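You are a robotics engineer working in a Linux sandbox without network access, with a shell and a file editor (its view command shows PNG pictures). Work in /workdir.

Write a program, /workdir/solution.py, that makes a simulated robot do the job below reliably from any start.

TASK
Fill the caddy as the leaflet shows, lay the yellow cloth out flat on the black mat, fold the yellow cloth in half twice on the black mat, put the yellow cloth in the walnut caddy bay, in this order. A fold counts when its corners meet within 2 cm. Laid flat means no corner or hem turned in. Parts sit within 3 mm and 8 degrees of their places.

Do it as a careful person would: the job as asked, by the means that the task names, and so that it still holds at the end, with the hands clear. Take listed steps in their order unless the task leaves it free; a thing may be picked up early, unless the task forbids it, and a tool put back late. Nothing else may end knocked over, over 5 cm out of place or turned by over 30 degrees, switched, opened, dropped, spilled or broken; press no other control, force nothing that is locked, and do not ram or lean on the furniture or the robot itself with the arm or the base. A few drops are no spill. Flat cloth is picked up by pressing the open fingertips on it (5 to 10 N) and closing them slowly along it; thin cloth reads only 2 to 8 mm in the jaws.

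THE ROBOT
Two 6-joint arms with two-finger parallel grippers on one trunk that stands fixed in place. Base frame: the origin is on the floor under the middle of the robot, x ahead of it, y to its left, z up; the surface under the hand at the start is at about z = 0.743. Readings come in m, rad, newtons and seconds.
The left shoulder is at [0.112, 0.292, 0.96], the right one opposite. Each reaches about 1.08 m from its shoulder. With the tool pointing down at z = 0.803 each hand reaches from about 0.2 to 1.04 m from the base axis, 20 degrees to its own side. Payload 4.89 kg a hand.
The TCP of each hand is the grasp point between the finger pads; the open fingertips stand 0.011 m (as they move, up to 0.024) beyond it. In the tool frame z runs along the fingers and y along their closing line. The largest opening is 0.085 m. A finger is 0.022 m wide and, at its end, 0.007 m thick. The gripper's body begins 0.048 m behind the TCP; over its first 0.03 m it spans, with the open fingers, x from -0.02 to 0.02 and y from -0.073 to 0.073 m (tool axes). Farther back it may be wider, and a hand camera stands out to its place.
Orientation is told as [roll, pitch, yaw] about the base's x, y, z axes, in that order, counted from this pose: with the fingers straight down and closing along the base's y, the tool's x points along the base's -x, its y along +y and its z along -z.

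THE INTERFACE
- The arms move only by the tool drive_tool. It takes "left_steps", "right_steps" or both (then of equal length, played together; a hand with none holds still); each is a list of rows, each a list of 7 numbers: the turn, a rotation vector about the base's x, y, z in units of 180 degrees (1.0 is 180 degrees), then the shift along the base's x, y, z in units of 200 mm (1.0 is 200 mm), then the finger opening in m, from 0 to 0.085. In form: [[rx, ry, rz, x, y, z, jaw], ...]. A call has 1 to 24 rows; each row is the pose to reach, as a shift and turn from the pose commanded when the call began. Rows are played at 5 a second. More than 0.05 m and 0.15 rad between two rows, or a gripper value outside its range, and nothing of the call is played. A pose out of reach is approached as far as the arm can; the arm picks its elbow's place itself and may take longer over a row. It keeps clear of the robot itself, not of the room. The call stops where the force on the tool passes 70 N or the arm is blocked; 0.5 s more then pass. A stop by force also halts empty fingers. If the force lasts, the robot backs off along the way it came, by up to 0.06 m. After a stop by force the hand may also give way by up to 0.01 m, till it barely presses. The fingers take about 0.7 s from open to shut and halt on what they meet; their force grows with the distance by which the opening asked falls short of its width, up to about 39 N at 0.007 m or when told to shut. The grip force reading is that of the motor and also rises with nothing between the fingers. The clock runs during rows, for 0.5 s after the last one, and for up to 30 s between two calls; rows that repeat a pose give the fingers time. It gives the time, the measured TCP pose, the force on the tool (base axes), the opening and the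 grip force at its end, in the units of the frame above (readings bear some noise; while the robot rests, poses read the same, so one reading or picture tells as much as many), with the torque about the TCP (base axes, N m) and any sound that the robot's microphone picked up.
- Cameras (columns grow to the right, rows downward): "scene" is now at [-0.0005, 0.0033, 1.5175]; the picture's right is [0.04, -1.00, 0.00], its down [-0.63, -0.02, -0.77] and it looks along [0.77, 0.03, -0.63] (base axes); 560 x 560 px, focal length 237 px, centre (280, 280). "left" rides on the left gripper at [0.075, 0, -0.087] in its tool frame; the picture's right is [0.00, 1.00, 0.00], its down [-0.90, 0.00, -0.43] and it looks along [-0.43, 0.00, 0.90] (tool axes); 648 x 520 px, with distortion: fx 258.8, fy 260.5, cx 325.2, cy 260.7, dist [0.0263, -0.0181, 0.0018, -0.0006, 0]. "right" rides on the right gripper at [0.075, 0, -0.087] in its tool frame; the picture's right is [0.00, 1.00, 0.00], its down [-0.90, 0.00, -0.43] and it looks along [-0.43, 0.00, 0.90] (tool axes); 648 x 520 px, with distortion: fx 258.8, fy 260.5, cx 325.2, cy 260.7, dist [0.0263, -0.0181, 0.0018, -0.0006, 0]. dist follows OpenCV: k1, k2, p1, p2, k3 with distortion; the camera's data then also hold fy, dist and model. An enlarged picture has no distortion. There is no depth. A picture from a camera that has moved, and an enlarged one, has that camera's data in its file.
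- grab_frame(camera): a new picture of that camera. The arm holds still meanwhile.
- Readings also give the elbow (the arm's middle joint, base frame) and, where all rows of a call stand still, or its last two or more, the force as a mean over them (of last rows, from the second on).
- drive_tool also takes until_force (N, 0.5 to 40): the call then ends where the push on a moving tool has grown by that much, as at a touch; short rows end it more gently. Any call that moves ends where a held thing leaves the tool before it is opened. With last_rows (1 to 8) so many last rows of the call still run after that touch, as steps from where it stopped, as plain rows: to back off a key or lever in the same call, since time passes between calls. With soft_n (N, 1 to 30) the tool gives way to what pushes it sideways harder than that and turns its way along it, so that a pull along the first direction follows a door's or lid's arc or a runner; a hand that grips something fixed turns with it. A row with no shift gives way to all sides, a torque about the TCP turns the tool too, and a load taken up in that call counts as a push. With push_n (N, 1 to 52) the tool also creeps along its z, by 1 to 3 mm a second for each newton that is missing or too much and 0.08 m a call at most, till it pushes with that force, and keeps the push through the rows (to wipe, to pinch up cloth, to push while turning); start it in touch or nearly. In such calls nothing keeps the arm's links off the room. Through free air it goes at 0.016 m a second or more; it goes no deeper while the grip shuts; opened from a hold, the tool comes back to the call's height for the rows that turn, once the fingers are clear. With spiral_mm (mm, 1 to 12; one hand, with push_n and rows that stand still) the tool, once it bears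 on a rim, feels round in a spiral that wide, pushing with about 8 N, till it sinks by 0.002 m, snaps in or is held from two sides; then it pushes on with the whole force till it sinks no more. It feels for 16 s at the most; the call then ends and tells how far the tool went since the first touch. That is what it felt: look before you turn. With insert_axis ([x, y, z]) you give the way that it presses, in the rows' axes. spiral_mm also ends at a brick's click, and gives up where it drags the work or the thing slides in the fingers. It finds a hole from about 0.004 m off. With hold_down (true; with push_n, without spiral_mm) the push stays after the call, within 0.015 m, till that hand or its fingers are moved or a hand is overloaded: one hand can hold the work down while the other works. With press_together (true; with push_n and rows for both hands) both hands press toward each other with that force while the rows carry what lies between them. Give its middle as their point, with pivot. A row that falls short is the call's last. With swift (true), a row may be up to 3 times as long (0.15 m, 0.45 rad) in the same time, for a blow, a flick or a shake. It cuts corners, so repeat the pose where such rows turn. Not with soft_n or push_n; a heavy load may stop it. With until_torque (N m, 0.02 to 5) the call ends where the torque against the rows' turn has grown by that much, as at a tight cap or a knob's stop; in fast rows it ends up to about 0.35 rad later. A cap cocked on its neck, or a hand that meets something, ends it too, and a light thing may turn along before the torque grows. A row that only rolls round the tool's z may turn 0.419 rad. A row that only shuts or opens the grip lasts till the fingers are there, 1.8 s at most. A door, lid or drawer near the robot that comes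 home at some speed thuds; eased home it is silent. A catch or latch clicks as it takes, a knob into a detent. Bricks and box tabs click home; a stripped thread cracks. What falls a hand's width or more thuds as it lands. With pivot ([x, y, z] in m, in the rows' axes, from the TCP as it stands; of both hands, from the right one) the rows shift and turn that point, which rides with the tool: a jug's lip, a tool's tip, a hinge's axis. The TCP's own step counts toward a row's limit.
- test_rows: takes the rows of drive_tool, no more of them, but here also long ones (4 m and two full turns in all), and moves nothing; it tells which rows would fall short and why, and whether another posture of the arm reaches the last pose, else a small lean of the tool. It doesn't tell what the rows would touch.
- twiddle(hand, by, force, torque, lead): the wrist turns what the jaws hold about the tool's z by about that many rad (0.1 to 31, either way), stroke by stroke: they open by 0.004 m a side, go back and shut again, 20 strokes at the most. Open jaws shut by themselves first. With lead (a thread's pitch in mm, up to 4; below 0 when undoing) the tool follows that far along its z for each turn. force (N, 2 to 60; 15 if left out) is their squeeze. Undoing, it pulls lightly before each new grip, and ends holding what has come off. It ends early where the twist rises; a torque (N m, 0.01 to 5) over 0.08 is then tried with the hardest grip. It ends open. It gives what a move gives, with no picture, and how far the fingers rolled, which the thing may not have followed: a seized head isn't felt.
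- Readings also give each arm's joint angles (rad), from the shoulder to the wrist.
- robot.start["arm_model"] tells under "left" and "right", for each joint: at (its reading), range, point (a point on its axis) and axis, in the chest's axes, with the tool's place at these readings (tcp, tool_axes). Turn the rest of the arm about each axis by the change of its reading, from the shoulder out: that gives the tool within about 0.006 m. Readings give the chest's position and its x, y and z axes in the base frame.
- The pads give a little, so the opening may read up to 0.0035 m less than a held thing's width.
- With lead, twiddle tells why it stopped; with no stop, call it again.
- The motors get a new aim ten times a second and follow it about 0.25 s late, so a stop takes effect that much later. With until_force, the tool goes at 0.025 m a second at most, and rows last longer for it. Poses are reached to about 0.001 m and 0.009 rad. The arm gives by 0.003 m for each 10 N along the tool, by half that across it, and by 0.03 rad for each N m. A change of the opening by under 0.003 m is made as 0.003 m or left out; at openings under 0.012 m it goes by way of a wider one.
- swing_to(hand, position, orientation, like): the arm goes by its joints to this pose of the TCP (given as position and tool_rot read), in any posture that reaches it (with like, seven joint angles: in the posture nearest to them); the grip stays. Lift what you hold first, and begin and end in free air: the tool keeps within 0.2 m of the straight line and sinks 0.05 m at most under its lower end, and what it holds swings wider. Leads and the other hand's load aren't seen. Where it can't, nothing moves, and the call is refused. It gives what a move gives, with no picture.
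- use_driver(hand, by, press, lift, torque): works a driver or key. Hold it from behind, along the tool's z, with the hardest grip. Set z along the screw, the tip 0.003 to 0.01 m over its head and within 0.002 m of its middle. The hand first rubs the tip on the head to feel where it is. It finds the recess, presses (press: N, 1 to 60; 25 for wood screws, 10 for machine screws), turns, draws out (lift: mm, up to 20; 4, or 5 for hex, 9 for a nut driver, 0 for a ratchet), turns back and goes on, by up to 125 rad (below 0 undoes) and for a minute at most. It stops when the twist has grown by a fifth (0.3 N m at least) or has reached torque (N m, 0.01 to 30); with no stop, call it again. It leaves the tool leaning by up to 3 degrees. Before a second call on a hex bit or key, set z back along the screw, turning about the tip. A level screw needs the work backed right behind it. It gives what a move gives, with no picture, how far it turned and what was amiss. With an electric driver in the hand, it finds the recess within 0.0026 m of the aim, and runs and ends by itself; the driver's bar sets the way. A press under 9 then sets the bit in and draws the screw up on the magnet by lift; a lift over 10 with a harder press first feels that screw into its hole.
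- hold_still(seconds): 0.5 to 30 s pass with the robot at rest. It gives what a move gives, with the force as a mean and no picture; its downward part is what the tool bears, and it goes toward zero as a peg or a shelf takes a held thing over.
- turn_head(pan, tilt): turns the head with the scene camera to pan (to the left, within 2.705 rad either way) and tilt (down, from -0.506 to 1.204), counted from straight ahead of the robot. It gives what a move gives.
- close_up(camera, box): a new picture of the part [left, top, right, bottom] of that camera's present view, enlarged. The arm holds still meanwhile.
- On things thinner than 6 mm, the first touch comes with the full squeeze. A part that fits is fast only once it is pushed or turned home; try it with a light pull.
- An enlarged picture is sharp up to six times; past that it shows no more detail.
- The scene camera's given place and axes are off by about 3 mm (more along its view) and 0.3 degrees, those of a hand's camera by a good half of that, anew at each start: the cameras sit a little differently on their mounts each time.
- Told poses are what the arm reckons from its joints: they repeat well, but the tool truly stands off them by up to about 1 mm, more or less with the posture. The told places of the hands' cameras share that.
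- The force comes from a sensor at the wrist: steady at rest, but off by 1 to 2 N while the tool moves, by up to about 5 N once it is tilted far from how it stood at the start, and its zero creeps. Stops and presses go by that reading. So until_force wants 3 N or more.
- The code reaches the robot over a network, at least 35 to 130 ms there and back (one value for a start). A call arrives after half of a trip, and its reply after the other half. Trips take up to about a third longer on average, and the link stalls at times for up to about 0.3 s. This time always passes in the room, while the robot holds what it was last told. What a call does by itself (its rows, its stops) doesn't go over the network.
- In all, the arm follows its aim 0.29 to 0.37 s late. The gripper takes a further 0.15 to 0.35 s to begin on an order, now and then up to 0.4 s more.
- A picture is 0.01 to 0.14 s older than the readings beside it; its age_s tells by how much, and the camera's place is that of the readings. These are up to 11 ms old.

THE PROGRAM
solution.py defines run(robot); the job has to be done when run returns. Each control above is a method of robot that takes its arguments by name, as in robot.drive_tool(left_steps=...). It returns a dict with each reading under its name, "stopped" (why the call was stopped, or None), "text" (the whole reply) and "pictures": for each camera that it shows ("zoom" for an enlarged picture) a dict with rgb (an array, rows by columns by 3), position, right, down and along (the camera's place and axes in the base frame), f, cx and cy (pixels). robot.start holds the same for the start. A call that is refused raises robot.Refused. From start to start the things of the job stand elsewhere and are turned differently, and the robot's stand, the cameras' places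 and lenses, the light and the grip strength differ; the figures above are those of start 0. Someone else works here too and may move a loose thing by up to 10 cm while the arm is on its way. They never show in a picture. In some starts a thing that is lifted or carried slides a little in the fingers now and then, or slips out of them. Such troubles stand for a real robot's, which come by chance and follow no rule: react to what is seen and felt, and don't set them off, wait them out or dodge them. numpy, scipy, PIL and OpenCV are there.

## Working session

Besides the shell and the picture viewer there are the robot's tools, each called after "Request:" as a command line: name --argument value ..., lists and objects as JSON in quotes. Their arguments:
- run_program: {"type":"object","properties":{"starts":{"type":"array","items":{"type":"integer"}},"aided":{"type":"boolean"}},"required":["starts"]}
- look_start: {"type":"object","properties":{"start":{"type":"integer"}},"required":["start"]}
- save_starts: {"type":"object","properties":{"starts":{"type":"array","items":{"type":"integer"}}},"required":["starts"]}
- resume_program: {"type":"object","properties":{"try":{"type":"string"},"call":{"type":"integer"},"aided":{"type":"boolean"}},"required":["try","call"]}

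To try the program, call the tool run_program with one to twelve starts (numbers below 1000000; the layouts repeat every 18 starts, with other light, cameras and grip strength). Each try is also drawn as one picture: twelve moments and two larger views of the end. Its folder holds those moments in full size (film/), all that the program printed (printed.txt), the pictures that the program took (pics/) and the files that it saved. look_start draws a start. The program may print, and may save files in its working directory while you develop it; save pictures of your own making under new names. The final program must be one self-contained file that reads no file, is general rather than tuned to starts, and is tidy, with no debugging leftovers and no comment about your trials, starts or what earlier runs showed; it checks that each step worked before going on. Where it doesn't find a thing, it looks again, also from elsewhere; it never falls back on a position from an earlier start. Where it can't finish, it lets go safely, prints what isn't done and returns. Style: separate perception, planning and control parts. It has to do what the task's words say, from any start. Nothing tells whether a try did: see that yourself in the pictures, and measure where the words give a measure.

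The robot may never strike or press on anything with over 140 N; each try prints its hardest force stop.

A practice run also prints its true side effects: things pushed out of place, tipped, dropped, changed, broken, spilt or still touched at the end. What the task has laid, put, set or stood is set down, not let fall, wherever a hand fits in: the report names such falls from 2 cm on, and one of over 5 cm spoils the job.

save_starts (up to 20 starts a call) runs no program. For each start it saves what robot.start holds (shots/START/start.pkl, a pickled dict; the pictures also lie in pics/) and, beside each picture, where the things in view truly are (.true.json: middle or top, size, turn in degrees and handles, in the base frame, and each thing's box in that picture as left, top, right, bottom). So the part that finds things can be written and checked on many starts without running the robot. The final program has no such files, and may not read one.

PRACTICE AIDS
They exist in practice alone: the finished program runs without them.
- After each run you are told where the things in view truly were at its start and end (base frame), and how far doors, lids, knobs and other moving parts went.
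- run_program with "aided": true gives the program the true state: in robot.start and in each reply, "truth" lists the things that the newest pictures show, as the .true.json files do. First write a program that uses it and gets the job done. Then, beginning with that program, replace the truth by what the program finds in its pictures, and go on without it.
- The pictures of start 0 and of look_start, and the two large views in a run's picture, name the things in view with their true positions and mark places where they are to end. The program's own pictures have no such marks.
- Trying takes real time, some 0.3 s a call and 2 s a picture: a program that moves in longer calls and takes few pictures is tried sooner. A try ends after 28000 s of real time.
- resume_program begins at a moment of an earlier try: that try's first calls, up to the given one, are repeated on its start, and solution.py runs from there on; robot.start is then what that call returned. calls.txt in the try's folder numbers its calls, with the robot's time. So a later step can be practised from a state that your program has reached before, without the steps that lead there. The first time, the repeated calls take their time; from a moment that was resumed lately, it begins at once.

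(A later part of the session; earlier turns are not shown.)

```bash
cd /workdir; cat src/a_geometry.py src/c_control.py
```

```text
import copy
import functools
import itertools
from dataclasses import dataclass, field, replace

import cv2
import numpy as np
from scipy import ndimage, optimize, spatial
from scipy.spatial.transform import Rotation

# =============================================================================
# Geometry: frames, cameras and the arms' reach
# =============================================================================

LEFT, RIGHT = "left", "right"
HANDS = (LEFT, RIGHT)
OUTWARD = {LEFT: 1.0, RIGHT: -1.0}
UP = np.array([0.0, 0.0, 1.0])
FINGERS_DOWN = np.diag([-1.0, 1.0, -1.0])
MAX_JAW = 0.085


def unit(v):
    v = np.asarray(v, float)
    return v / max(np.linalg.norm(v), 1e-12)


def dist(a, b):
    return float(np.linalg.norm(np.asarray(a, float) - np.asarray(b, float)))


def heading(angle):
    return np.array([np.cos(angle), np.sin(angle)])


def bearing(v):
    return float(np.arctan2(v[1], v[0]))


def across(v):
    """The plane vector v turned left by a right angle."""
    return np.array([-v[1], v[0]])


def wrap(angle, period=2 * np.pi):
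    return (angle + period / 2) % period - period / 2


def at_height(xy, z):
    return np.array([xy[0], xy[1], z], float)


def turn(rotvec):
    return cv2.Rodrigues(np.array(rotvec, float))[0]


def turn_z(angle):
    c, s = np.cos(angle), np.sin(angle)
    return np.array([[c, -s, 0.0], [s, c, 0.0], [0.0, 0.0, 1.0]])


def turn_between(a, b):
    """The shortest rotation that takes direction a to direction b."""
    axis = np.cross(a, b)
    return turn(unit(axis) * np.arctan2(np.linalg.norm(axis), np.dot(a, b)))


def tool_axes(yaw=0.0, lean=(0.0, 0.0)):
    """Tool axes: fingers down and turned by yaw, then pointed toward the plane vector lean by its length (rad)."""
    return turn([lean[1], -lean[0], 0.0]) @ turn_z(yaw) @ FINGERS_DOWN


def yaw_and_lean(axes):
    lean = unit(axes[:2, 2]) * np.arctan2(np.hypot(*axes[:2, 2]), -axes[2, 2])
    upright = turn([-lean[1], lean[0], 0.0]) @ axes @ FINGERS_DOWN
    return bearing(upright[:, 0]), lean


@dataclass
class Pose:
    """A place and three axes (columns) in the base frame."""
    p: np.ndarray
    axes: np.ndarray

    def __matmul__(self, other):
        return Pose(self.p + self.axes @ other.p, self.axes @ other.axes)

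    def inverse(self):
        return Pose(-self.axes.T @ self.p, self.axes.T)

    def shifted(self, shift):
        return Pose(self.p + shift, self.axes)

    def raised(self, height):
        return self.shifted(height * UP)

    def at_z(self, z):
        return Pose(at_height(self.p, z), self.axes)

    def to_base(self, points):
        return np.asarray(points) @ self.axes.T + self.p

    def to_local(self, points):
        return (np.asarray(points) - self.p) @ self.axes


def fingertip_reach(jaw):
    """How far the fingertips stand beyond the TCP at this opening."""
    return 0.024 - 0.057 + np.sqrt(0.057 ** 2 - (jaw / 2 - 0.006) ** 2)


class View:
    """A picture together with its camera."""

    def __init__(self, picture, camera):
        self.camera = camera
        self.gain = np.ones(3)
        self.hidden = None
        self.rgb = np.ascontiguousarray(picture["rgb"])
        axes = np.column_stack([picture[name] for name in ("right", "down", "along")])
        u, _, vt = np.linalg.svd(axes)
        self.pose = Pose(np.array(picture["position"], float), u @ vt)
        self.focal = np.array([picture["f"], picture.get("fy", picture["f"])], float)
        self.centre = np.array([picture["cx"], picture["cy"]], float) - 0.5
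        self.lens = np.array(picture.get("dist", np.zeros(5)), float)
        self.size = np.array(self.rgb.shape[1::-1])

    def _distort(self, xy):
        if not self.lens.any():
            return xy
        k1, k2, p1, p2, k3 = self.lens
        x, y = xy[..., 0], xy[..., 1]
        r2 = x * x + y * y
        capped = np.minimum(r2, 3.2)
        radial = 1 + capped * (k1 + capped * (k2 + capped * k3))
        return np.stack([x * radial + 2 * p1 * x * y + p2 * (capped + 2 * x * x),
                         y * radial + p1 * (capped + 2 * y * y) + 2 * p2 * x * y], -1)

    def project(self, points):
        local = self.pose.to_local(points)
        return self._distort(local[..., :2] / np.maximum(local[..., 2:], 1e-3)) * self.focal + self.centre

    def rays(self, pixels):
        target = (np.asarray(pixels, float) - self.centre) / self.focal
        xy = target
        for _ in range(6 if self.lens.any() else 0):
            xy = xy + target - self._distort(xy)
        return np.concatenate([xy, np.ones_like(xy[..., :1])], -1) @ self.pose.axes.T

    def on_plane(self, pixels, z):
        rays = self.rays(pixels)
        return self.pose.p + rays * (z - self.pose.p[2]) / np.minimum(rays[..., 2:], -1e-6)

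    def corrected(self, errors):
        """The same picture, with its camera moved by the mounting error given for it."""
        view = copy.copy(self)
        if self.camera in errors:
            view.pose = self.pose @ errors[self.camera]
        return view

    def hiding(self, mask):
        """The same view, with these pixels hidden too."""
        view = copy.copy(self)
        view.hidden = mask if self.hidden is None else self.hidden | mask
        return view

    def shades(self):
        return np.log(self.rgb.astype(np.float32) + 25)

    def shows(self, pixels, margin=0):
        """Which pixels lie inside the picture and are not hidden."""
        inside = np.all((pixels >= margin) & (pixels <= self.size - 1 - margin), -1)
        return inside if self.hidden is None else inside & (sample(self.hidden, pixels) == 0)


def sample(image, pixels):
    """Bilinear samples of an image at (column, row) places; zero outside it."""
    pixels = np.asarray(pixels, np.float32)
    flat = pixels.reshape(-1, 2)
    padded = np.concatenate([flat, np.zeros((1024 - len(flat) % 1024, 2), np.float32)]).reshape(-1, 1024, 2)
    values = cv2.remap(image, padded, None, cv2.INTER_LINEAR)
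    return values.reshape(-1, *image.shape[2:])[:len(flat)].reshape(*pixels.shape[:-1], *image.shape[2:])


class Grid:
    """A level map of the table: rows run along x, columns along y."""

    def __init__(self, low, high, step):
        self.low, self.step = np.array(low[:2], float), step
        self.shape = tuple(int(n) for n in np.ceil((np.array(high[:2]) - self.low) / step))

    @classmethod
    def around(cls, centre, half, step):
        return cls(np.asarray(centre[:2]) - half, np.asarray(centre[:2]) + half, step)

    def points(self, z):
        rows, columns = np.indices(self.shape)
        return np.stack([self.low[0] + rows * self.step, self.low[1] + columns * self.step, np.full(self.shape, z)], -1)

    def to_xy(self, pixels):
        return np.asarray(pixels, float)[..., ::-1] * self.step + self.low

    def to_pixels(self, xy):
        return ((np.asarray(xy, float)[..., :2] - self.low) / self.step)[..., ::-1]

    def rectify(self, view, image, z):
        return sample(image, view.project(self.points(z)))


class ArmModel:
    """Closed-form reach of one arm, with the lengths taken from the robot's own arm model."""

    def __init__(self, model, chest):
        points = np.array(model["point"]) + chest
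        tcp = np.array(model["tcp"]) + chest
        normal = unit(model["axis"][1])

        def in_plane(v):
            return float(np.linalg.norm(v - normal * (v @ normal)))

        self.base = points[0]
        self.upper, self.fore = in_plane(points[3] - points[1]), in_plane(points[4] - points[3])
        self.offset = float((tcp - self.base) @ normal)
        tool_z = np.array(model["tool_axes"])[2]
        self.hand = float((tcp - points[5]) @ tool_z)
        self.wrist = in_plane(tcp - self.hand * tool_z - points[5])
        self.roll_limit = model["range"][6][1] - 0.05

    def azimuth(self, point):
        reach = point[:2] - self.base[:2]
        return bearing(reach) - np.arcsin(np.clip(self.offset / np.linalg.norm(reach), -1, 1))

    def posture(self, pose):
        """The reach to spare (negative where the pose can't be taken) and the wrist's two joint centres."""
        centre = pose.p - self.hand * pose.axes[:, 2]
        azimuth = self.azimuth(centre)
        radial, normal = at_height(heading(azimuth), 0), at_height(heading(azimuth + np.pi / 2), 0)
        link = np.cross(pose.axes[:, 2], normal)
        if np.linalg.norm(link) < 0.3:
            return -1.0, centre, centre
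        link = unit(link)
        first = centre - self.wrist * link
        span = np.hypot((first - self.base) @ radial, first[2] - self.base[2])
        roll = np.arccos(np.clip(-pose.axes[:, 0] @ link, -1, 1))
        spare = min(self.upper + self.fore - 0.003 - span, span - 0.16)
        return (spare if roll < self.roll_limit else -1.0), centre, first - self.offset * normal

    def capsules(self, pose, jaw):
        """The forearm, the wrist and the hand as rows of two end points and a radius."""
        _, centre, first = self.posture(pose)
        normal = at_height(heading(self.azimuth(centre) + np.pi / 2), 0) * np.sign(self.offset)
        second = first + abs(self.offset) * normal
        span = max(dist(first, self.base), 1e-3)
        along = (span ** 2 + self.upper ** 2 - self.fore ** 2) / (2 * span)
        line = unit(first - self.base)
        elbow = self.base + line * along + unit(UP - line * line[2]) * np.sqrt(max(self.upper ** 2 - along ** 2, 0.0))
        link = unit(centre - second)
        arm = [(elbow, elbow + 0.15 * normal, 0.062), (elbow, first, 0.043), (first - 0.015 * normal, second, 0.044),
               (second - 0.015 * link, centre, 0.044)]
        tip, half = fingertip_reach(jaw), jaw / 2 + 0.004
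        hand = [((0, 0, -self.hand - 0.02), (0, 0, -0.1), 0.044), ((0.083, 0, -0.1), (0.04, 0, -0.13), 0.031),
                ((-0.045, 0, -0.1), (-0.045, 0, -0.145), 0.02), ((0, -0.04 - half / 3, -0.07), (0, 0.04 + half / 3, -0.07), 0.025),
                ((0, half, tip - 0.008), (0, half + 0.008, -0.06), 0.014), ((0, -half, tip - 0.008), (0, -half - 0.008, -0.06), 0.014)]
        return np.array([[*a, *b, r] for a, b, r in arm] + [[*pose.to_base(a), *pose.to_base(b), r] for a, b, r in hand])

    def spare(self, pose):
        return self.posture(pose)[0]

    def reaches(self, *poses):
        return all(self.spare(pose) > 0 for pose in poses)

    def leaning(self, point, yaw, lean=(0.0, 0.0), spare=0.01):
        """The pose at this point, leaning away from the shoulder no more than the reach asks."""
        outward = heading(self.azimuth(point))
        poses = [Pose(np.array(point, float), tool_axes(yaw, lean + outward * extra)) for extra in np.arange(0, 1.45, 0.05)]
        return next((pose for pose in poses if self.spare(pose) > spare), max(poses, key=self.spare))

    def angles(self, pose):
        """Yaw and lean of a pose, with the yaw counted the way round that the wrist can go."""
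        yaw, lean = yaw_and_lean(pose.axes)
        ahead = self.azimuth(pose.p)
        return np.array([ahead + wrap(yaw - ahead), *lean])

    def between(self, start, goal, count):
        """So many even steps from one pose to another."""
        first, last = self.angles(start), self.angles(goal)
        shares = np.arange(1, count + 1) / count
        return [Pose(start.p + share * (goal.p - start.p), tool_axes(yaw, lean))
                for share, (yaw, *lean) in zip(shares, first + shares[:, None] * (last - first))]

    def turning(self, start, goal):
        """The angle that the way between two poses would turn through at its fastest rate."""
        frames = [pose.axes for pose in [start, *self.between(start, goal, 6)]]
        return 6 * max(np.linalg.norm(cv2.Rodrigues(b @ a.T)[0]) for a, b in zip(frames, frames[1:]))


def capsule_gap(first, second):
    """The least gap between two sets of capsules."""
    a, b = first[:, None, 0:3], second[None, :, 0:3]
    u, v = first[:, None, 3:6] - a, second[None, :, 3:6] - b
    uu, uv, vv, uw, vw = (np.sum(p * q, -1) for p, q in ((u, u), (u, v), (v, v), (u, a - b), (v, a - b)))
    s = np.clip((uv * vw - vv * uw) / np.maximum(uu * vv - uv ** 2, 1e-12), 0, 1)
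    t = np.clip((uv * s + vw) / np.maximum(vv, 1e-12), 0, 1)
    s = np.clip((uv * t - uw) / np.maximum(uu, 1e-12), 0, 1)
    gaps = np.linalg.norm(a + s[..., None] * u - b - t[..., None] * v, axis=-1)
    return float(np.min(gaps - first[:, None, 6] - second[None, :, 6]))


def slab(x, stations):
    """Corners of a convex piece that spans +-x, from (z, y from, y to) stations."""
    return np.array([[sx * x, y, z] for z, *ys in stations for y in ys for sx in (-1, 1)])


def finger_pieces(jaw):
    """The fingers, their links and the palm as convex pieces in the tool frame."""
    tip, half = fingertip_reach(jaw), jaw / 2
    finger = [slab(0.011, [(tip, half, half + 0.007), (tip - 0.02, half, half + 0.009)]),
              slab(0.011, [(tip - 0.02, half, half + 0.009), (tip - 0.038, half, half + 0.014)]),
              slab(0.0195, [(tip - 0.039, half + 0.002, half + 0.015), (tip - 0.055, half - 0.004, half + 0.031),
                            (-0.078, 0.006, 0.060 + 0.3 * half), (-0.095, 0.006, 0.045)])]
    palm = [slab(0.02, [(-0.048, -0.02, 0.02), (-0.09, -0.045, 0.045)])]
    return finger + [piece * (1, -1, 1) for piece in finger] + palm


def hand_pieces(jaw):
    """The whole hand with its camera as convex pieces in the tool frame."""
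    ring = np.array([[*heading(a) * 0.043, z] for a in np.arange(8) * np.pi / 4 for z in (-0.072, -0.2)])
    camera = slab(0.021, [(-0.08, -0.018, 0.018), (-0.125, -0.018, 0.018)]) + (0.083, 0, 0)
    plug = slab(0.012, [(-0.095, -0.018, 0.018), (-0.15, -0.018, 0.018)]) - (0.05, 0, 0)
    return finger_pieces(jaw) + [ring, camera, plug]


# =============================================================================
# Control: moves, grips and pictures
# =============================================================================

ROW_TIME = 0.2
MAX_ROWS = 24
ARM_GAP = 0.008


class Rig:
    """The robot's controls in terms of absolute poses."""

    def __init__(self, robot):
        self.robot = robot
        self.reading = robot.start
        chest = np.array(self.reading["chest position"])
        self.arm = {hand: ArmModel(robot.start["arm_model"][hand], chest) for hand in HANDS}
        self.aim = {hand: self.pose(hand) for hand in HANDS}
        self.jaw = {hand: min(self.width(hand), MAX_JAW) for hand in HANDS}
        self.lens = {camera: View(picture, camera) for camera, picture in robot.start["pictures"].items()}
        self.mount = {hand: self.pose(hand).inverse() @ self.lens[hand].pose for hand in HANDS}
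        self.errors = {}
        self.gains = {camera: grey_gain(self.lens["scene"].rgb) for camera in self.lens}

    def pose(self, hand):
        axes = Rotation.from_euler("xyz", self.reading[hand + "_tool_rot"]).as_matrix() @ FINGERS_DOWN
        return Pose(np.array(self.reading[hand + "_position"], float), axes)

    def width(self, hand):
        return self.reading[hand + "_width"]

    def force(self, hand):
        return np.array(self.reading[hand + "_wrist_force"], float)

    def rest(self, seconds=0.5):
        self.reading = self.robot.hold_still(seconds=seconds)

    def play(self, rows, **options):
        """Plays {hand: [(pose, jaw), ...]}. Returns why it was stopped, or None."""
        if self.crowding(rows):
            return "the arms would meet"
        for first in range(0, len(next(iter(rows.values()))), MAX_ROWS):
            part = {hand: path[first:first + MAX_ROWS] for hand, path in rows.items()}
            steps = {hand + "_steps": [self._row(hand, *row) for row in path] for hand, path in part.items()}
            self.reading = self.robot.drive_tool(**steps, **options)
            stopped = self.reading["stopped"]
            short = False
            for hand, path in part.items():
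                aim, self.jaw[hand] = path[-1]
                miss = dist(aim.p, self.pose(hand).p)
                short |= miss > 0.015 and "push_n" not in options
                self.aim[hand] = self.pose(hand) if stopped or miss > 0.004 or "push_n" in options else aim
            if stopped or short:
                return stopped or "the arm fell short"
        return None

    def gap(self, row):
        """The gap between the arms with the hands of {hand: (pose, jaw)} there and any other where it is."""
        return capsule_gap(*(self.arm[hand].capsules(*row.get(hand, (self.aim[hand], self.jaw[hand]))) for hand in HANDS))

    def crowding(self, rows):
        """Whether these rows bring the arms too near each other."""
        least = min(ARM_GAP, self.gap({}) - 0.003)
        return any(self.gap(dict(zip(rows, row))) < least for row in zip(*rows.values()))

    def _row(self, hand, pose, jaw):
        origin = self.aim[hand]
        rotvec = Rotation.from_matrix(pose.axes @ origin.axes.T).as_rotvec()
        return [float(x) for x in (*rotvec / np.pi, *(pose.p - origin.p) / 0.2, np.clip(jaw, 0.0, MAX_JAW))]

    def rows_through(self, ways, speed, spin):
        """Rows that lead each hand through its poses; the hands pass their n-th poses together."""
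        rows = {hand: [self.aim[hand]] for hand in ways}
        for stage in zip(*ways.values()):
            legs = [(self.arm[hand], rows[hand][-1], goal) for hand, goal in zip(ways, stage)]
            seconds = max(max(dist(a.p, b.p) / speed, arm.turning(a, b) / spin) for arm, a, b in legs)
            for hand, (arm, a, b) in zip(ways, legs):
                rows[hand] += arm.between(a, b, max(1, int(np.ceil(seconds / ROW_TIME - 1e-6))))
        return {hand: path[1:] for hand, path in rows.items()}

    def move(self, ways, jaw=None, speed=0.22, spin=0.65, settle=0, **options):
        """Moves {hand: pose or list of poses}. Returns why it was stopped, or None."""
        ways = {hand: way if isinstance(way, list) else [way] for hand, way in ways.items()}
        rows = self.rows_through(ways, speed, spin)
        jaws = {hand: self.jaw[hand] if jaw is None else jaw for hand in ways}
        return self.play({hand: [(pose, jaws[hand]) for pose in path + path[-1:] * settle]
                          for hand, path in rows.items()}, **options)

    def trim(self, hand, pose, tolerance=0.0004):
        """Takes out what is left between the measured pose and this one."""
        for _ in range(3):
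            if dist(self.pose(hand).p, pose.p) < tolerance:
                break
            self.aim[hand] = self.pose(hand)
            self.move({hand: pose}, settle=1)

    def set_jaws(self, hands, jaw, rows=2):
        return self.play({hand: [(self.aim[hand], jaw)] * rows for hand in hands})

    def _view(self, picture, camera):
        view = View(picture, camera).corrected(self.errors)
        view.gain = self.gains[camera]
        if camera in HANDS:
            view.hidden = own_hand_mask(view, self.pose(camera), self.width(camera))
        return view

    def look(self, camera):
        return self._view(self.robot.grab_frame(camera=camera)["pictures"][camera], camera)

    def lens_at(self, camera, tool=None):
        """The camera's whole view as it stands, or as it would with its hand at this pose."""
        lens = copy.copy(self.lens[camera])
        if camera in HANDS:
            lens.pose = (tool or self.pose(camera)) @ self.mount[camera]
        return lens.corrected(self.errors)

    def zoom(self, camera, points, margin=0.0):
        """An enlarged picture that holds these points of the base frame, as far as the camera sees them."""
        lens = self.lens_at(camera)
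        pixels = np.clip(lens.project(points).reshape(-1, 2), 0, lens.size)
        half = np.max((np.ptp(pixels, axis=0) / 2 + margin) / lens.size).clip(1 / 12, 0.45) * lens.size
        centre = np.clip((pixels.min(0) + pixels.max(0)) / 2, half, lens.size - half)
        box = [int(n) for n in (*centre - half, *centre + half)]
        return self._view(self.robot.close_up(camera=camera, box=box)["pictures"]["zoom"], camera)

    def turn_head(self, pan, tilt):
        self.reading = self.robot.turn_head(pan=pan, tilt=tilt)
        self.lens["scene"] = View(self.robot.grab_frame(camera="scene")["pictures"]["scene"], "scene")
```

```bash
cd /workdir; cat cl3.py dev.py
```

```text
from dev import *
import dev
class X:
    def __init__(s,robot):
        s.g=begin(robot); s.w=cloth_world(s.g); s.mat=s.w.bench.mat; s.m=s.mat.p[:2]; s.obs=s.w.obstacles()
    def cl(s): return SPY[0].things['yellow cloth']
    def C(s): return np.array(s.cl()['own_corners'])[:,:2]
    def corner(s,sx,sy):
        C=s.C(); return C[np.argmax((C-C.mean(0))@[sx,sy])]
    def look(s,tag='',h=RIGHT,spot=None,half=0.22):
        g=s.g; step_aside(g,*(o for o in HANDS if o!=h)); r=scan(g,s.w,h,s.m if spot is None else spot,half)
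        note(tag,relief=r); s.r=r; return r
    def tip(s,h,spot,d,z=MAT_Z,jaw=0.0):
        arm=s.g.arm[h]; best=[]
        for yaw in (bearing(d)+np.pi/2,bearing(d)-np.pi/2):
            p=fingertip_pose(arm,np.asarray(spot[:2]),z,yaw,jaw)
            if p is not None: best.append((strain(arm,p)+0.3*abs(wrap(yaw-OUTWARD[h]*-np.pi/2)),p))
        return min(best,key=lambda t:t[0])[1]
    def stroke(s,T,N=5,out=0.02,speed=0.03):
        """T: {hand:(spot,dir,length)}; lands from outside"""
        g=s.g; P={h:s.tip(h,sp,unit(d)) for h,(sp,d,L) in T.items()}; D={h:at_height(unit(d),0) for h,(sp,d,L) in T.items()}
        step_aside(g,*(h for h in HANDS if h not in T))
        r=g.move({h:[risen(g,h,0.87),p.shifted(D[h]*out).raised(0.09),p.shifted(D[h]*out).raised(0.012),p.raised(0.006)] for h,p in P.items()},jaw=0.0)
        if r: log('>> stop',r); return
        n=max(2,int(np.ceil(max(L for _,_,L in T.values())/speed/0.2)))
        a={h:g.aim[h] for h in T}
        r=g.play({h:[(a[h],0)]*5+[(a[h].shifted(D[h]*T[h][2]*(k+1)/n),0) for k in range(n)]+[(a[h].shifted(D[h]*T[h][2]),0)] for h in T},push_n=N)
        log('>> stroke',r,[(h,g.force(h),((g.pose(h).p-P[h].p)*1000).round(1)) for h in T])
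        g.move({h:risen(g,h,0.86) for h in T})
    def pull(s,h,edge,d,L,hold,N=10,bite=0.008,narrow=False,out=0.02,speed=0.03):
        g=s.g; o=LEFT if h==RIGHT else RIGHT; d=unit(d); D=at_height(d,0)
        half=0.011 if narrow else 0.007
        p=s.tip(h,np.asarray(edge)+d*(half-bite),across(d) if narrow else d); q=s.tip(o,hold,(1,0)) if hold is not None else None
        W={h:[risen(g,h,0.87),p.shifted(D*out).raised(0.09),p.shifted(D*out).raised(0.008),p.raised(0.005)]}
        if q is None: step_aside(g,o)
        else: W[o]=[risen(g,o,0.87),q.raised(0.09),q.raised(0.012),q.raised(0.005)]
        r=g.move(W,jaw=0.0)
        if r: log('>> stop',r); return
        n=max(2,int(np.ceil(L/speed/0.2))); a=dict(g.aim)
        R={h:[(a[h],0)]*5+[(a[h].shifted(D*L*(k+1)/n),0) for k in range(n)]}
        if q is not None: R[o]=[(a[o],0)]*(5+n)
        r=g.play(R,push_n=N)
        log('>> pull',r,[(k,g.force(k)) for k in R],((g.pose(h).p-p.p)*1000).round(1))
        g.move({k:risen(g,k,0.86) for k in R})
    def shot(s,tag,c=None,r=0.2):
        g=s.g; c=at_height(s.m,MAT_Z+0.08) if c is None else c
        save(cv2.resize(g.zoom('scene',c+r*np.array([[0,1,1],[0,-1,-1]])).rgb,(420,420),interpolation=cv2.INTER_AREA),tag); log('>>',tag,s.cl()['own_corners'],s.cl()['top_z'],[g.width(h) for h in HANDS])
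    def grab(s,T,jaw=0.045,N=7,top=0.004):
        """T {hand: pose}"""
        g=s.g
        J=jaw if isinstance(jaw,dict) else {h:jaw for h in T}; g.jaw.update(J)
        r=g.move({h:[risen(g,h,0.88),p.raised(0.1),p.shifted(-p.axes[:,2]*(top+0.006))] for h,p in T.items()})
        if r: log('>> stop',r); raise SystemExit
        g.play({h:[(g.aim[h],w) for w in (*[J[h]]*5,*np.linspace(J[h],0,7)[1:],0,0)] for h in T},push_n=N)
        log('>> grab',[(h,g.width(h),((g.pose(h).p-T[h].p)*1000).round(1)) for h in T])
    def P(s,h,xy,z,yaw,lean=(0,0)): return over_fingertips(s.g.arm[h],at_height(xy,MAT_Z+z),yaw,np.array(lean,float))
    def fold1(s,off=0.0,jaw={LEFT:0.052,RIGHT:0.052},inset=0.014):
        x=s; g=s.g; m=s.m
        S={h:(x.corner(1,OUTWARD[h])+x.corner(-1,OUTWARD[h]))/2+(off,-OUTWARD[h]*inset) for h in HANDS}
        Y={h:-OUTWARD[h]*np.pi/2+bearing(S[LEFT]-S[RIGHT])-np.pi/2 for h in HANDS}
        x.grab({h:fingertip_pose(g.arm[h],S[h],MAT_Z,Y[h],jaw[h]) for h in HANDS},jaw)
        def go(pts,**k): return g.move({h:[x.P(h,(m[0]+dx,S[h][1]),z,-OUTWARD[h]*np.pi/2,(l,0)) for dx,z,l in pts] for h in HANDS},**k)
        x0=S[LEFT][0]-m[0]
        go([(x0,0.06,0),(x0,0.17,0)],speed=0.1,settle=2); x.shot('hang')
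        go([(0.12,0.17,0)],speed=0.1,settle=2)
        go([(0.085,0.14,0.1),(0.0,0.08,0.4),(-0.075,0.028,0.7),(-0.11,0.014,0.8)],speed=0.1,settle=1)
        g.set_jaws(HANDS,0.02,3)
        g.move({h:[g.aim[h].shifted(np.array([-0.04,0,0.008])),g.aim[h].shifted(np.array([-0.06,0,0.08]))] for h in HANDS},speed=0.1)
        return x.look('fold1')
    def drag(s,T,N=5):
        """T {hand:(spot,shift)}"""
        g=s.g; P={h:s.tip(h,sp,(1,0)) for h,(sp,d) in T.items()}; D={h:at_height(d,0) for h,(sp,d) in T.items()}
        g.move({h:[risen(g,h,0.87),p.raised(0.09),p.raised(0.008)] for h,p in P.items()},jaw=0.0)
        a=dict(g.aim)
        g.play({h:[(a[h],0)]*5+[(a[h].shifted(D[h]*(k+1)/6),0) for k in range(6)]+[(a[h].shifted(D[h]),0)] for h in T},push_n=N)
        g.move({k:risen(g,k,0.86) for k in T})
    def lpose(s,spot,yaw,lean,jaw,z=MAT_Z):
        ax=tool_axes(yaw,lean); l=np.linalg.norm(lean)
        return Pose(at_height(spot,z+0.011*np.sin(l))-ax[:,2]*fingertip_reach(jaw),ax)
    def hand_shot(s,h,drop=0.08,r=0.08):
        g=s.g; save(cv2.resize(g.zoom(h,g.pose(h).p-drop*UP+r*np.array([[0,1,1],[0,-1,-1]])).rgb,(420,340)))
    def lay2(s,span,x1=0.11):
        g=s.g; m=s.m; c0=(fingertips(g.aim[LEFT])+fingertips(g.aim[RIGHT]))[:2]/2; c1=m+(x1,0)
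        def pair(c,line,z,l,mut=0.2):
            e=heading(line); return {h:s.P(h,c+e*OUTWARD[h]*span/2,z,line-np.pi if h==LEFT else line,np.array([l,0])-e*OUTWARD[h]*mut) for h in HANDS}
        l0=bearing(fingertips(g.aim[LEFT])-fingertips(g.aim[RIGHT]))%(2*np.pi)
        path=[pair(c0+(c1-c0)*t,l0+(np.pi/2-l0)*t,0.175,0) for t in np.linspace(0.2,1,5)]
        log('>> swing',follow(g,path,speed=0.1,spin=0.4,settle=2)); s.shot('swung')
        log('>> lay',follow(g,[pair(m+(x1+dx,0),np.pi/2,z,l) for dx,z,l in [(-0.035,0.14,0.1),(-0.12,0.08,0.4),(-0.195,0.03,0.7),(-0.23,0.018,0.8)]],speed=0.1,settle=1)); s.shot('down')
        g.set_jaws(HANDS,0.022,3)
        g.move({h:[g.aim[h].shifted(np.array([-0.04,0,0.008])),g.aim[h].shifted(np.array([-0.06,OUTWARD[h]*0.02,0.08]))] for h in HANDS},speed=0.1)
        return s.look('fold2')
    def edge(s,h,mid,n,tag='',half=0.06):
        """offsets of the outline along n from mid, at s=-half..half; picture rectified"""
        g=s.g; e=across(n); v=g.zoom(h,np.array([at_height(mid+e*a*half+n*b*0.03,MAT_Z) for a in (-1,1) for b in (-1,1)]))
        S=np.arange(-half,half,0.0003); T=np.arange(0.02,-0.035,-0.0003)
        P=mid+S[None,:,None]*e+T[:,None,None]*n; P=np.dstack([P,np.full(P.shape[:2],MAT_Z+0.001)]); q=v.project(P)
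        M=sample(cloth_mask(v).astype(np.float32),q)>0.5
        if tag: save(sample(v.rgb,q)[:,::-1],tag)
        t=T[np.argmax(M,0)]
        return lambda a:float(np.median(t[np.abs(S-a)<0.004]))
    def spread(s):
        C=np.array(s.cl()['own_corners'])[:,:2]; return round(max(dist(a,b) for a in C for b in C)*1000)
    def scoop(s,xy,d,L,jaw,z=0.001,flip=False):
        """pose with fingers pointing along d by lean L, lower finger's lowest edge at xy"""
        d=unit(d); ax=tool_axes(bearing(d)+(-np.pi/2 if not flip else np.pi/2),d*L)
        sg=-np.sign(ax[2,1]); loc=np.array([0,sg*(jaw/2+0.007),fingertip_reach(jaw)])
        return Pose(at_height(xy,MAT_Z+z)-ax@loc,ax)
    def zs(s,h,c,r=0.1,tag=''):
        g=s.g; save(cv2.resize(g.zoom(h,np.asarray(c)+r*np.array([[1,1,0],[-1,-1,0],[1,-1,0],[-1,1,0]])).rgb,(420,340)),tag)
    def clear(s):
        g=s.g; T=SPY[0].truth; step_aside(g,RIGHT); k=0
        g.look('scene'); T=SPY[0].truth
        for t in T:
            if t['name'] in NAMES and t['name']!='pen holder' and t['centre'][1]<s.m[1]+0.33 and t['centre'][0]<s.m[0]+0.12:
                p=np.array(t['centre'])+(0,0,0.012); yaw=np.radians(t['yaw']); yaw=wrap(yaw,np.pi)
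                if t['name']=='cork block': yaw=wrap(yaw+np.pi/2*(t['size'][0]<t['size'][1]),np.pi)
                a=Pose(p,tool_axes(yaw)); b=Pose(np.array([s.m[0]-0.17+0.07*k,0.57,p[2]+0.001]),tool_axes(0)); k+=1
                g.move({LEFT:[risen(g,LEFT,0.9),a.at_z(0.9),a]},jaw=0.055); g.set_jaws([LEFT],0,4)
                g.move({LEFT:[a.at_z(0.9),b.at_z(0.9),b]}); g.set_jaws([LEFT],0.055,4); g.move({LEFT:b.at_z(0.9)})
        step_aside(g,LEFT)
    def fold1a(s,xf=-0.125,dy=0.0,jaw=0.052,inset=0.014):
        x=s; g=s.g; m=s.m
        S={h:(x.corner(1,OUTWARD[h])+x.corner(-1,OUTWARD[h]))/2+(0,-OUTWARD[h]*inset) for h in HANDS}
        Y={h:-OUTWARD[h]*np.pi/2+bearing(S[LEFT]-S[RIGHT])-np.pi/2 for h in HANDS}; span=dist(*S.values())
        x.grab({h:fingertip_pose(g.arm[h],S[h],MAT_Z,Y[h],jaw) for h in HANDS},jaw)
        def go(pts,**k): return g.move({h:[x.P(h,(m[0]+dx,m[1]+dy+OUTWARD[h]*span/2),z,-OUTWARD[h]*np.pi/2,(l,0)) for dx,z,l in pts] for h in HANDS},**k)
        g.move({h:[x.P(h,S[h],z,Y[h]) for z in (0.06,0.17)] for h in HANDS},speed=0.1,settle=2)
        go([(xf+0.245,0.17,0)],speed=0.1,settle=2)
        go([(xf+0.21,0.14,0.1),(xf+0.125,0.08,0.4),(xf+0.05,0.028,0.7),(xf+0.02,0.016,0.8)],speed=0.1,settle=1)
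        x.shot('laid')
def frame(d,L,yaw,fan=0.0):
    """fingers point along plane vector d by lean L; fan swings them to the left about the closing line"""
    ax=tool_axes(yaw,unit(d)*L); up=ax[:,1]*np.sign(ax[2,1]+1e-9) if L>0.01 else at_height(unit(d),0)
    return turn(up*fan)@ax
def tips_at(xy,z,ax,jaw=0.0):
    return Pose(at_height(xy,MAT_Z+z)-ax[:,2]*fingertip_reach(jaw),ax)
def lower_at(xy,z,ax,jaw):
    """front edge of the lower pad over xy, lowest point of that finger at height z"""
    sg=-np.sign(ax[2,1]); r=fingertip_reach(jaw); p=at_height(xy,0)-ax@[0,sg*jaw/2,r]
    p[2]=MAT_Z+z-min((ax@[a,sg*(jaw/2+0.007),r])[2] for a in (-0.011,0.011)); return Pose(p,ax)
"""dev harness: loads src/*.py into one namespace and wraps the robot with logging"""
import glob, time, pickle, os, sys, json
import numpy as np
from PIL import Image
for _f in sorted(glob.glob('/workdir/src/*.py')):
    exec(compile(open(_f).read(), _f, 'exec'), globals())
np.set_printoptions(precision=4, suppress=True, linewidth=200)
_LOG=None
def log(*a):
    global _LOG
    if _LOG is None: _LOG=open('log.txt','a')
    print(*a,file=_LOG,flush=True)
class Spy:
    def __init__(s,robot,start=None):
        s.r=robot; s.Refused=robot.Refused; s.start=robot.start; s.truth=robot.start.get('truth'); s.n=0; s.things={}
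        s.note(robot.start)
        if 'arm_model' not in s.start or len(s.start['pictures'])<3:
            st=dict(robot.hold_still(seconds=0.5)); st['arm_model']=pickle.load(open('/workdir/shots/0/start.pkl','rb'))['arm_model']
            st['pictures']={}
            for c in ('scene','left','right'):
                r=robot.grab_frame(camera=c); st['pictures'][c]=r['pictures'][c]; s.note(r)
            s.start=st
    def note(s,r):
        if r.get('truth'):
            s.truth=r['truth']
            for t in s.truth: s.things[t['name']]=t
    def __getattr__(s,name):
        def f(**kw):
            t=time.time(); r=getattr(s.r,name)(**kw); s.n+=1; s.note(r)
            m=f"#{s.n} {name} real {time.time()-t:.1f} t={r.get('time')}"
            m+=' '+str({k:v for k,v in kw.items() if 'steps' not in k})
            for h in ('left','right'):
                if h+'_steps' in kw or (name=='hold_still'):
                    m+=f" | {h} n={len(kw.get(h+'_steps',[]))} {r[h+'_position']} {r[h+'_tool_rot']} w={r[h+'_width']} g={r[h+'_grasp_force']} F={r[h+'_wrist_force']}"
            if r.get('stopped'): m+=' STOP '+r['stopped'][:90]
            extra=[k for k in r if k not in KNOWN and not k.startswith(('left','right','chest')) and 'times;' not in k]
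            if extra and name!='test_rows': m+=' EXTRA '+str({k:r[k] for k in extra})
            log(m); return r
        return f
KNOWN={'stopped','text','time','head pan, tilt','truth','pictures','taken'}
_N=[0]
def save(img,tag=''):
    img=np.ascontiguousarray(img).copy()
    if tag: cv2.putText(img,tag,(5,img.shape[0]-8),0,0.6,(0,255,255),1)
    Image.fromarray(img).save(f'v{_N[0]:03d}.png'); _N[0]+=1
def load_view(png):
    d=json.load(open(png[:-4]+'.json')); d['rgb']=np.array(Image.open(png).convert('RGB')); return View(d,os.path.basename(png)[4:-4])
def log_sightings(s,b): pickle.dump((s,b),open('sight.pkl','wb'))
def draw_pieces(v,pose,pieces,img=None,col=(255,0,0)):
    img=v.rgb.copy() if img is None else img
    for p in pieces:
        h=cv2.convexHull(np.clip(v.project(pose.to_base(p)),-4000,4000).astype(np.float32)); cv2.polylines(img,[np.round(h*8).astype(np.int32)],True,col,1,cv2.LINE_AA,3)
    return img
NAMES={'table oil bottle':OIL,'wood soap bottle':SOAP,'touch up pen':PEN,'cork block':CORK,'wax tin':TIN,'wax applicator':APPLICATOR,'filler stick':STICK,'pen holder':HOLDER}
BENCH=[None]; LOOK=[True]; SPY=[None]; _K=[0]
def nearest_true(kind,p):
    c=[t for t in (SPY[0].truth or []) if NAMES.get(t['name']) is kind]
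    return min(c,key=lambda t:dist(t['centre'],p)) if c else None
def vs_truth(th):
    t=nearest_true(th.kind,th.middle)
    if t is None: return 'no truth'
    return f"true-est {((t['centre']-th.middle)*1000).round(1)} tilt {t.get('tilt')} yaw {t.get('yaw')} (est {np.degrees(bearing(th.pose.axes[:,0])):.0f})"
def note(tag,**k):
    aided=SPY[0] is not None and SPY[0].truth is not None
    cl=SPY[0].things.get('yellow cloth') if aided else None
    if 'relief' in k:
        r=k.pop('relief'); C=k.pop('corners',()); P=k.pop('pinches',())
        pickle.dump((r.views,r.grid.low+r.grid.step*r.grid.shape[0]/2,r.grid.step*r.grid.shape[0]/2,BENCH[0],cl),open(f'n{_K[0]:03d}_{tag}.pkl','wb'))
        a,b=relief_image(r,C,cl,P,f"{_K[0]} {tag} {r.area/0.09:.2f} {cl and cl['lies_open']}")
        Image.fromarray(a).save(f'v{_N[0]:03d}.png'); Image.fromarray(b).save(f'h{_N[0]:03d}.png'); _N[0]+=1
        log('>>',_K[0],tag,round(r.area/0.09,2),[round(c.flaw,1) for c in C],k,cl and cl['own_corners']); _K[0]+=1
    elif 'look' in k:
        rig=k.pop('look'); c=(rig.pose(LEFT).p+rig.pose(RIGHT).p)/2-0.15*UP
        if LOOK[0]: save(cv2.resize(rig.zoom('scene',c+0.22*np.array([[0,1,1],[0,-1,-1]])).rgb,(420,420),interpolation=cv2.INTER_AREA),f"{tag} {k.get('span',0):.3f}")
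        log('>>',tag,k)
    elif 'views' in k:
        pickle.dump((k,SPY[0].truth),open(f'n{_K[0]:03d}_{tag}.pkl','wb'))
        v=k['views'][min(3,len(k['views'])-1)]; o=v.rgb.copy()
        for f in k.get('found',[]):
            draw_pieces(v,f.pose,pieces_of(f.kind),o); log('>>',_K[0],tag,f.kind.name,'up' if f.upright else 'LYING',f.middle,round(f.gain),round(f.quality,2),round(f.share,2),vs_truth(f) if aided else '')
        for q in v.project(k['leftover']) if 'leftover' in k else []: cv2.circle(o,tuple(int(x) for x in np.clip(q,-9,999)),0,(255,0,255),-1)
        Image.fromarray(o).save(f'n{_K[0]:03d}_{tag}.jpg'); _K[0]+=1
    elif 'rig' in k:
        rig=k.pop('rig'); part=k.pop('part'); h=k['hand']
        th=Thing(part.kind,rig.pose(h)@k.pop('held')) if 'held' in k else part
        if aided and tag!='picked':
            v=rig.zoom(h,th.points(),30); pickle.dump((v,th,rig.pose(h),rig.width(h),SPY[0].truth),open(f'n{_K[0]:03d}_{tag}.pkl','wb'))
            Image.fromarray(draw_pieces(v,th.pose,pieces_of(th.kind))).save(f'n{_K[0]:03d}_{tag}.jpg'); _K[0]+=1
        g=k.pop('goal',None)
        log('>>',_K[0]-1,tag,part.kind.name,k,'w',rig.width(h),vs_truth(th) if aided and tag!='picked' else '', ('goal '+vs_truth(Thing(part.kind,g))) if g and aided else '')
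    else: log('>>',tag,k)
def begin(robot):
    SPY[0]=Spy(robot); return Rig(SPY[0])
def relief_image(r,corners=(),truth=None,pinches=(),tag='',px=420):
    g=r.grid; P=g.points(0.0); P[...,2]=r.ground+r.height
    o=sample(r.views[0].rgb,r.views[0].project(P)).copy()
    hc=cv2.applyColorMap(np.clip(r.height/0.03*255,0,255).astype(np.uint8),cv2.COLORMAP_TURBO)[...,::-1]*r.mask[...,None]
    hc[r.doubtful]//=2; hc[~r.seen]=(60,60,60)
    out=[]
    for im in (o,hc):
        k=px/im.shape[0]; im=cv2.resize(np.ascontiguousarray(im[::-1,::-1]),(px,px),interpolation=cv2.INTER_LINEAR)
        q=lambda xy:tuple(int(round(v)) for v in (np.array(g.shape[::-1])-0.5-g.to_pixels(xy))*k)
        if im is not None and len(out)==0:
            for c in corners:
                for e in c.edges: cv2.line(im,q(c.tip),q(c.tip+e*0.025),(0,255,0),1)
                cv2.putText(im,f'{c.flaw:.1f}',q(c.tip-c.inward*0.022+(-0.005,0.014)),0,0.42,(255,255,255),1)
            for p in pinches: cv2.line(im,q(p.spot-p.closing*p.jaw/2),q(p.spot+p.closing*p.jaw/2),(0,0,255),2)
            cv2.putText(im,tag,(4,px-6),0,0.5,(0,255,255),1)
        if truth is not None:
            for n,c in enumerate(truth['own_corners']): cv2.circle(im,q(c[:2]),2,(255,0,0),-1)
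        out.append(im)
    return out

def cloth_world(rig):
    """quick start for cloth trials: calibrate, no parts; keeps the calibration for resumes"""
    key='/workdir/pics/cal_%s.pkl'%os.path.basename(os.getcwd()).split('start')[1]
    if rig.reading['time']>5 and os.path.exists(key): b,rig.errors,rig.gains=pickle.load(open(key,'rb'))
    else:
        b=set_up(rig); pickle.dump((b,rig.errors,rig.gains),open(key,'wb'))
    for h in HANDS:
        if rig.reading[h+'_grasp_force']>10: rig.jaw[h]=0
    BENCH[0]=b; return World(b)
```

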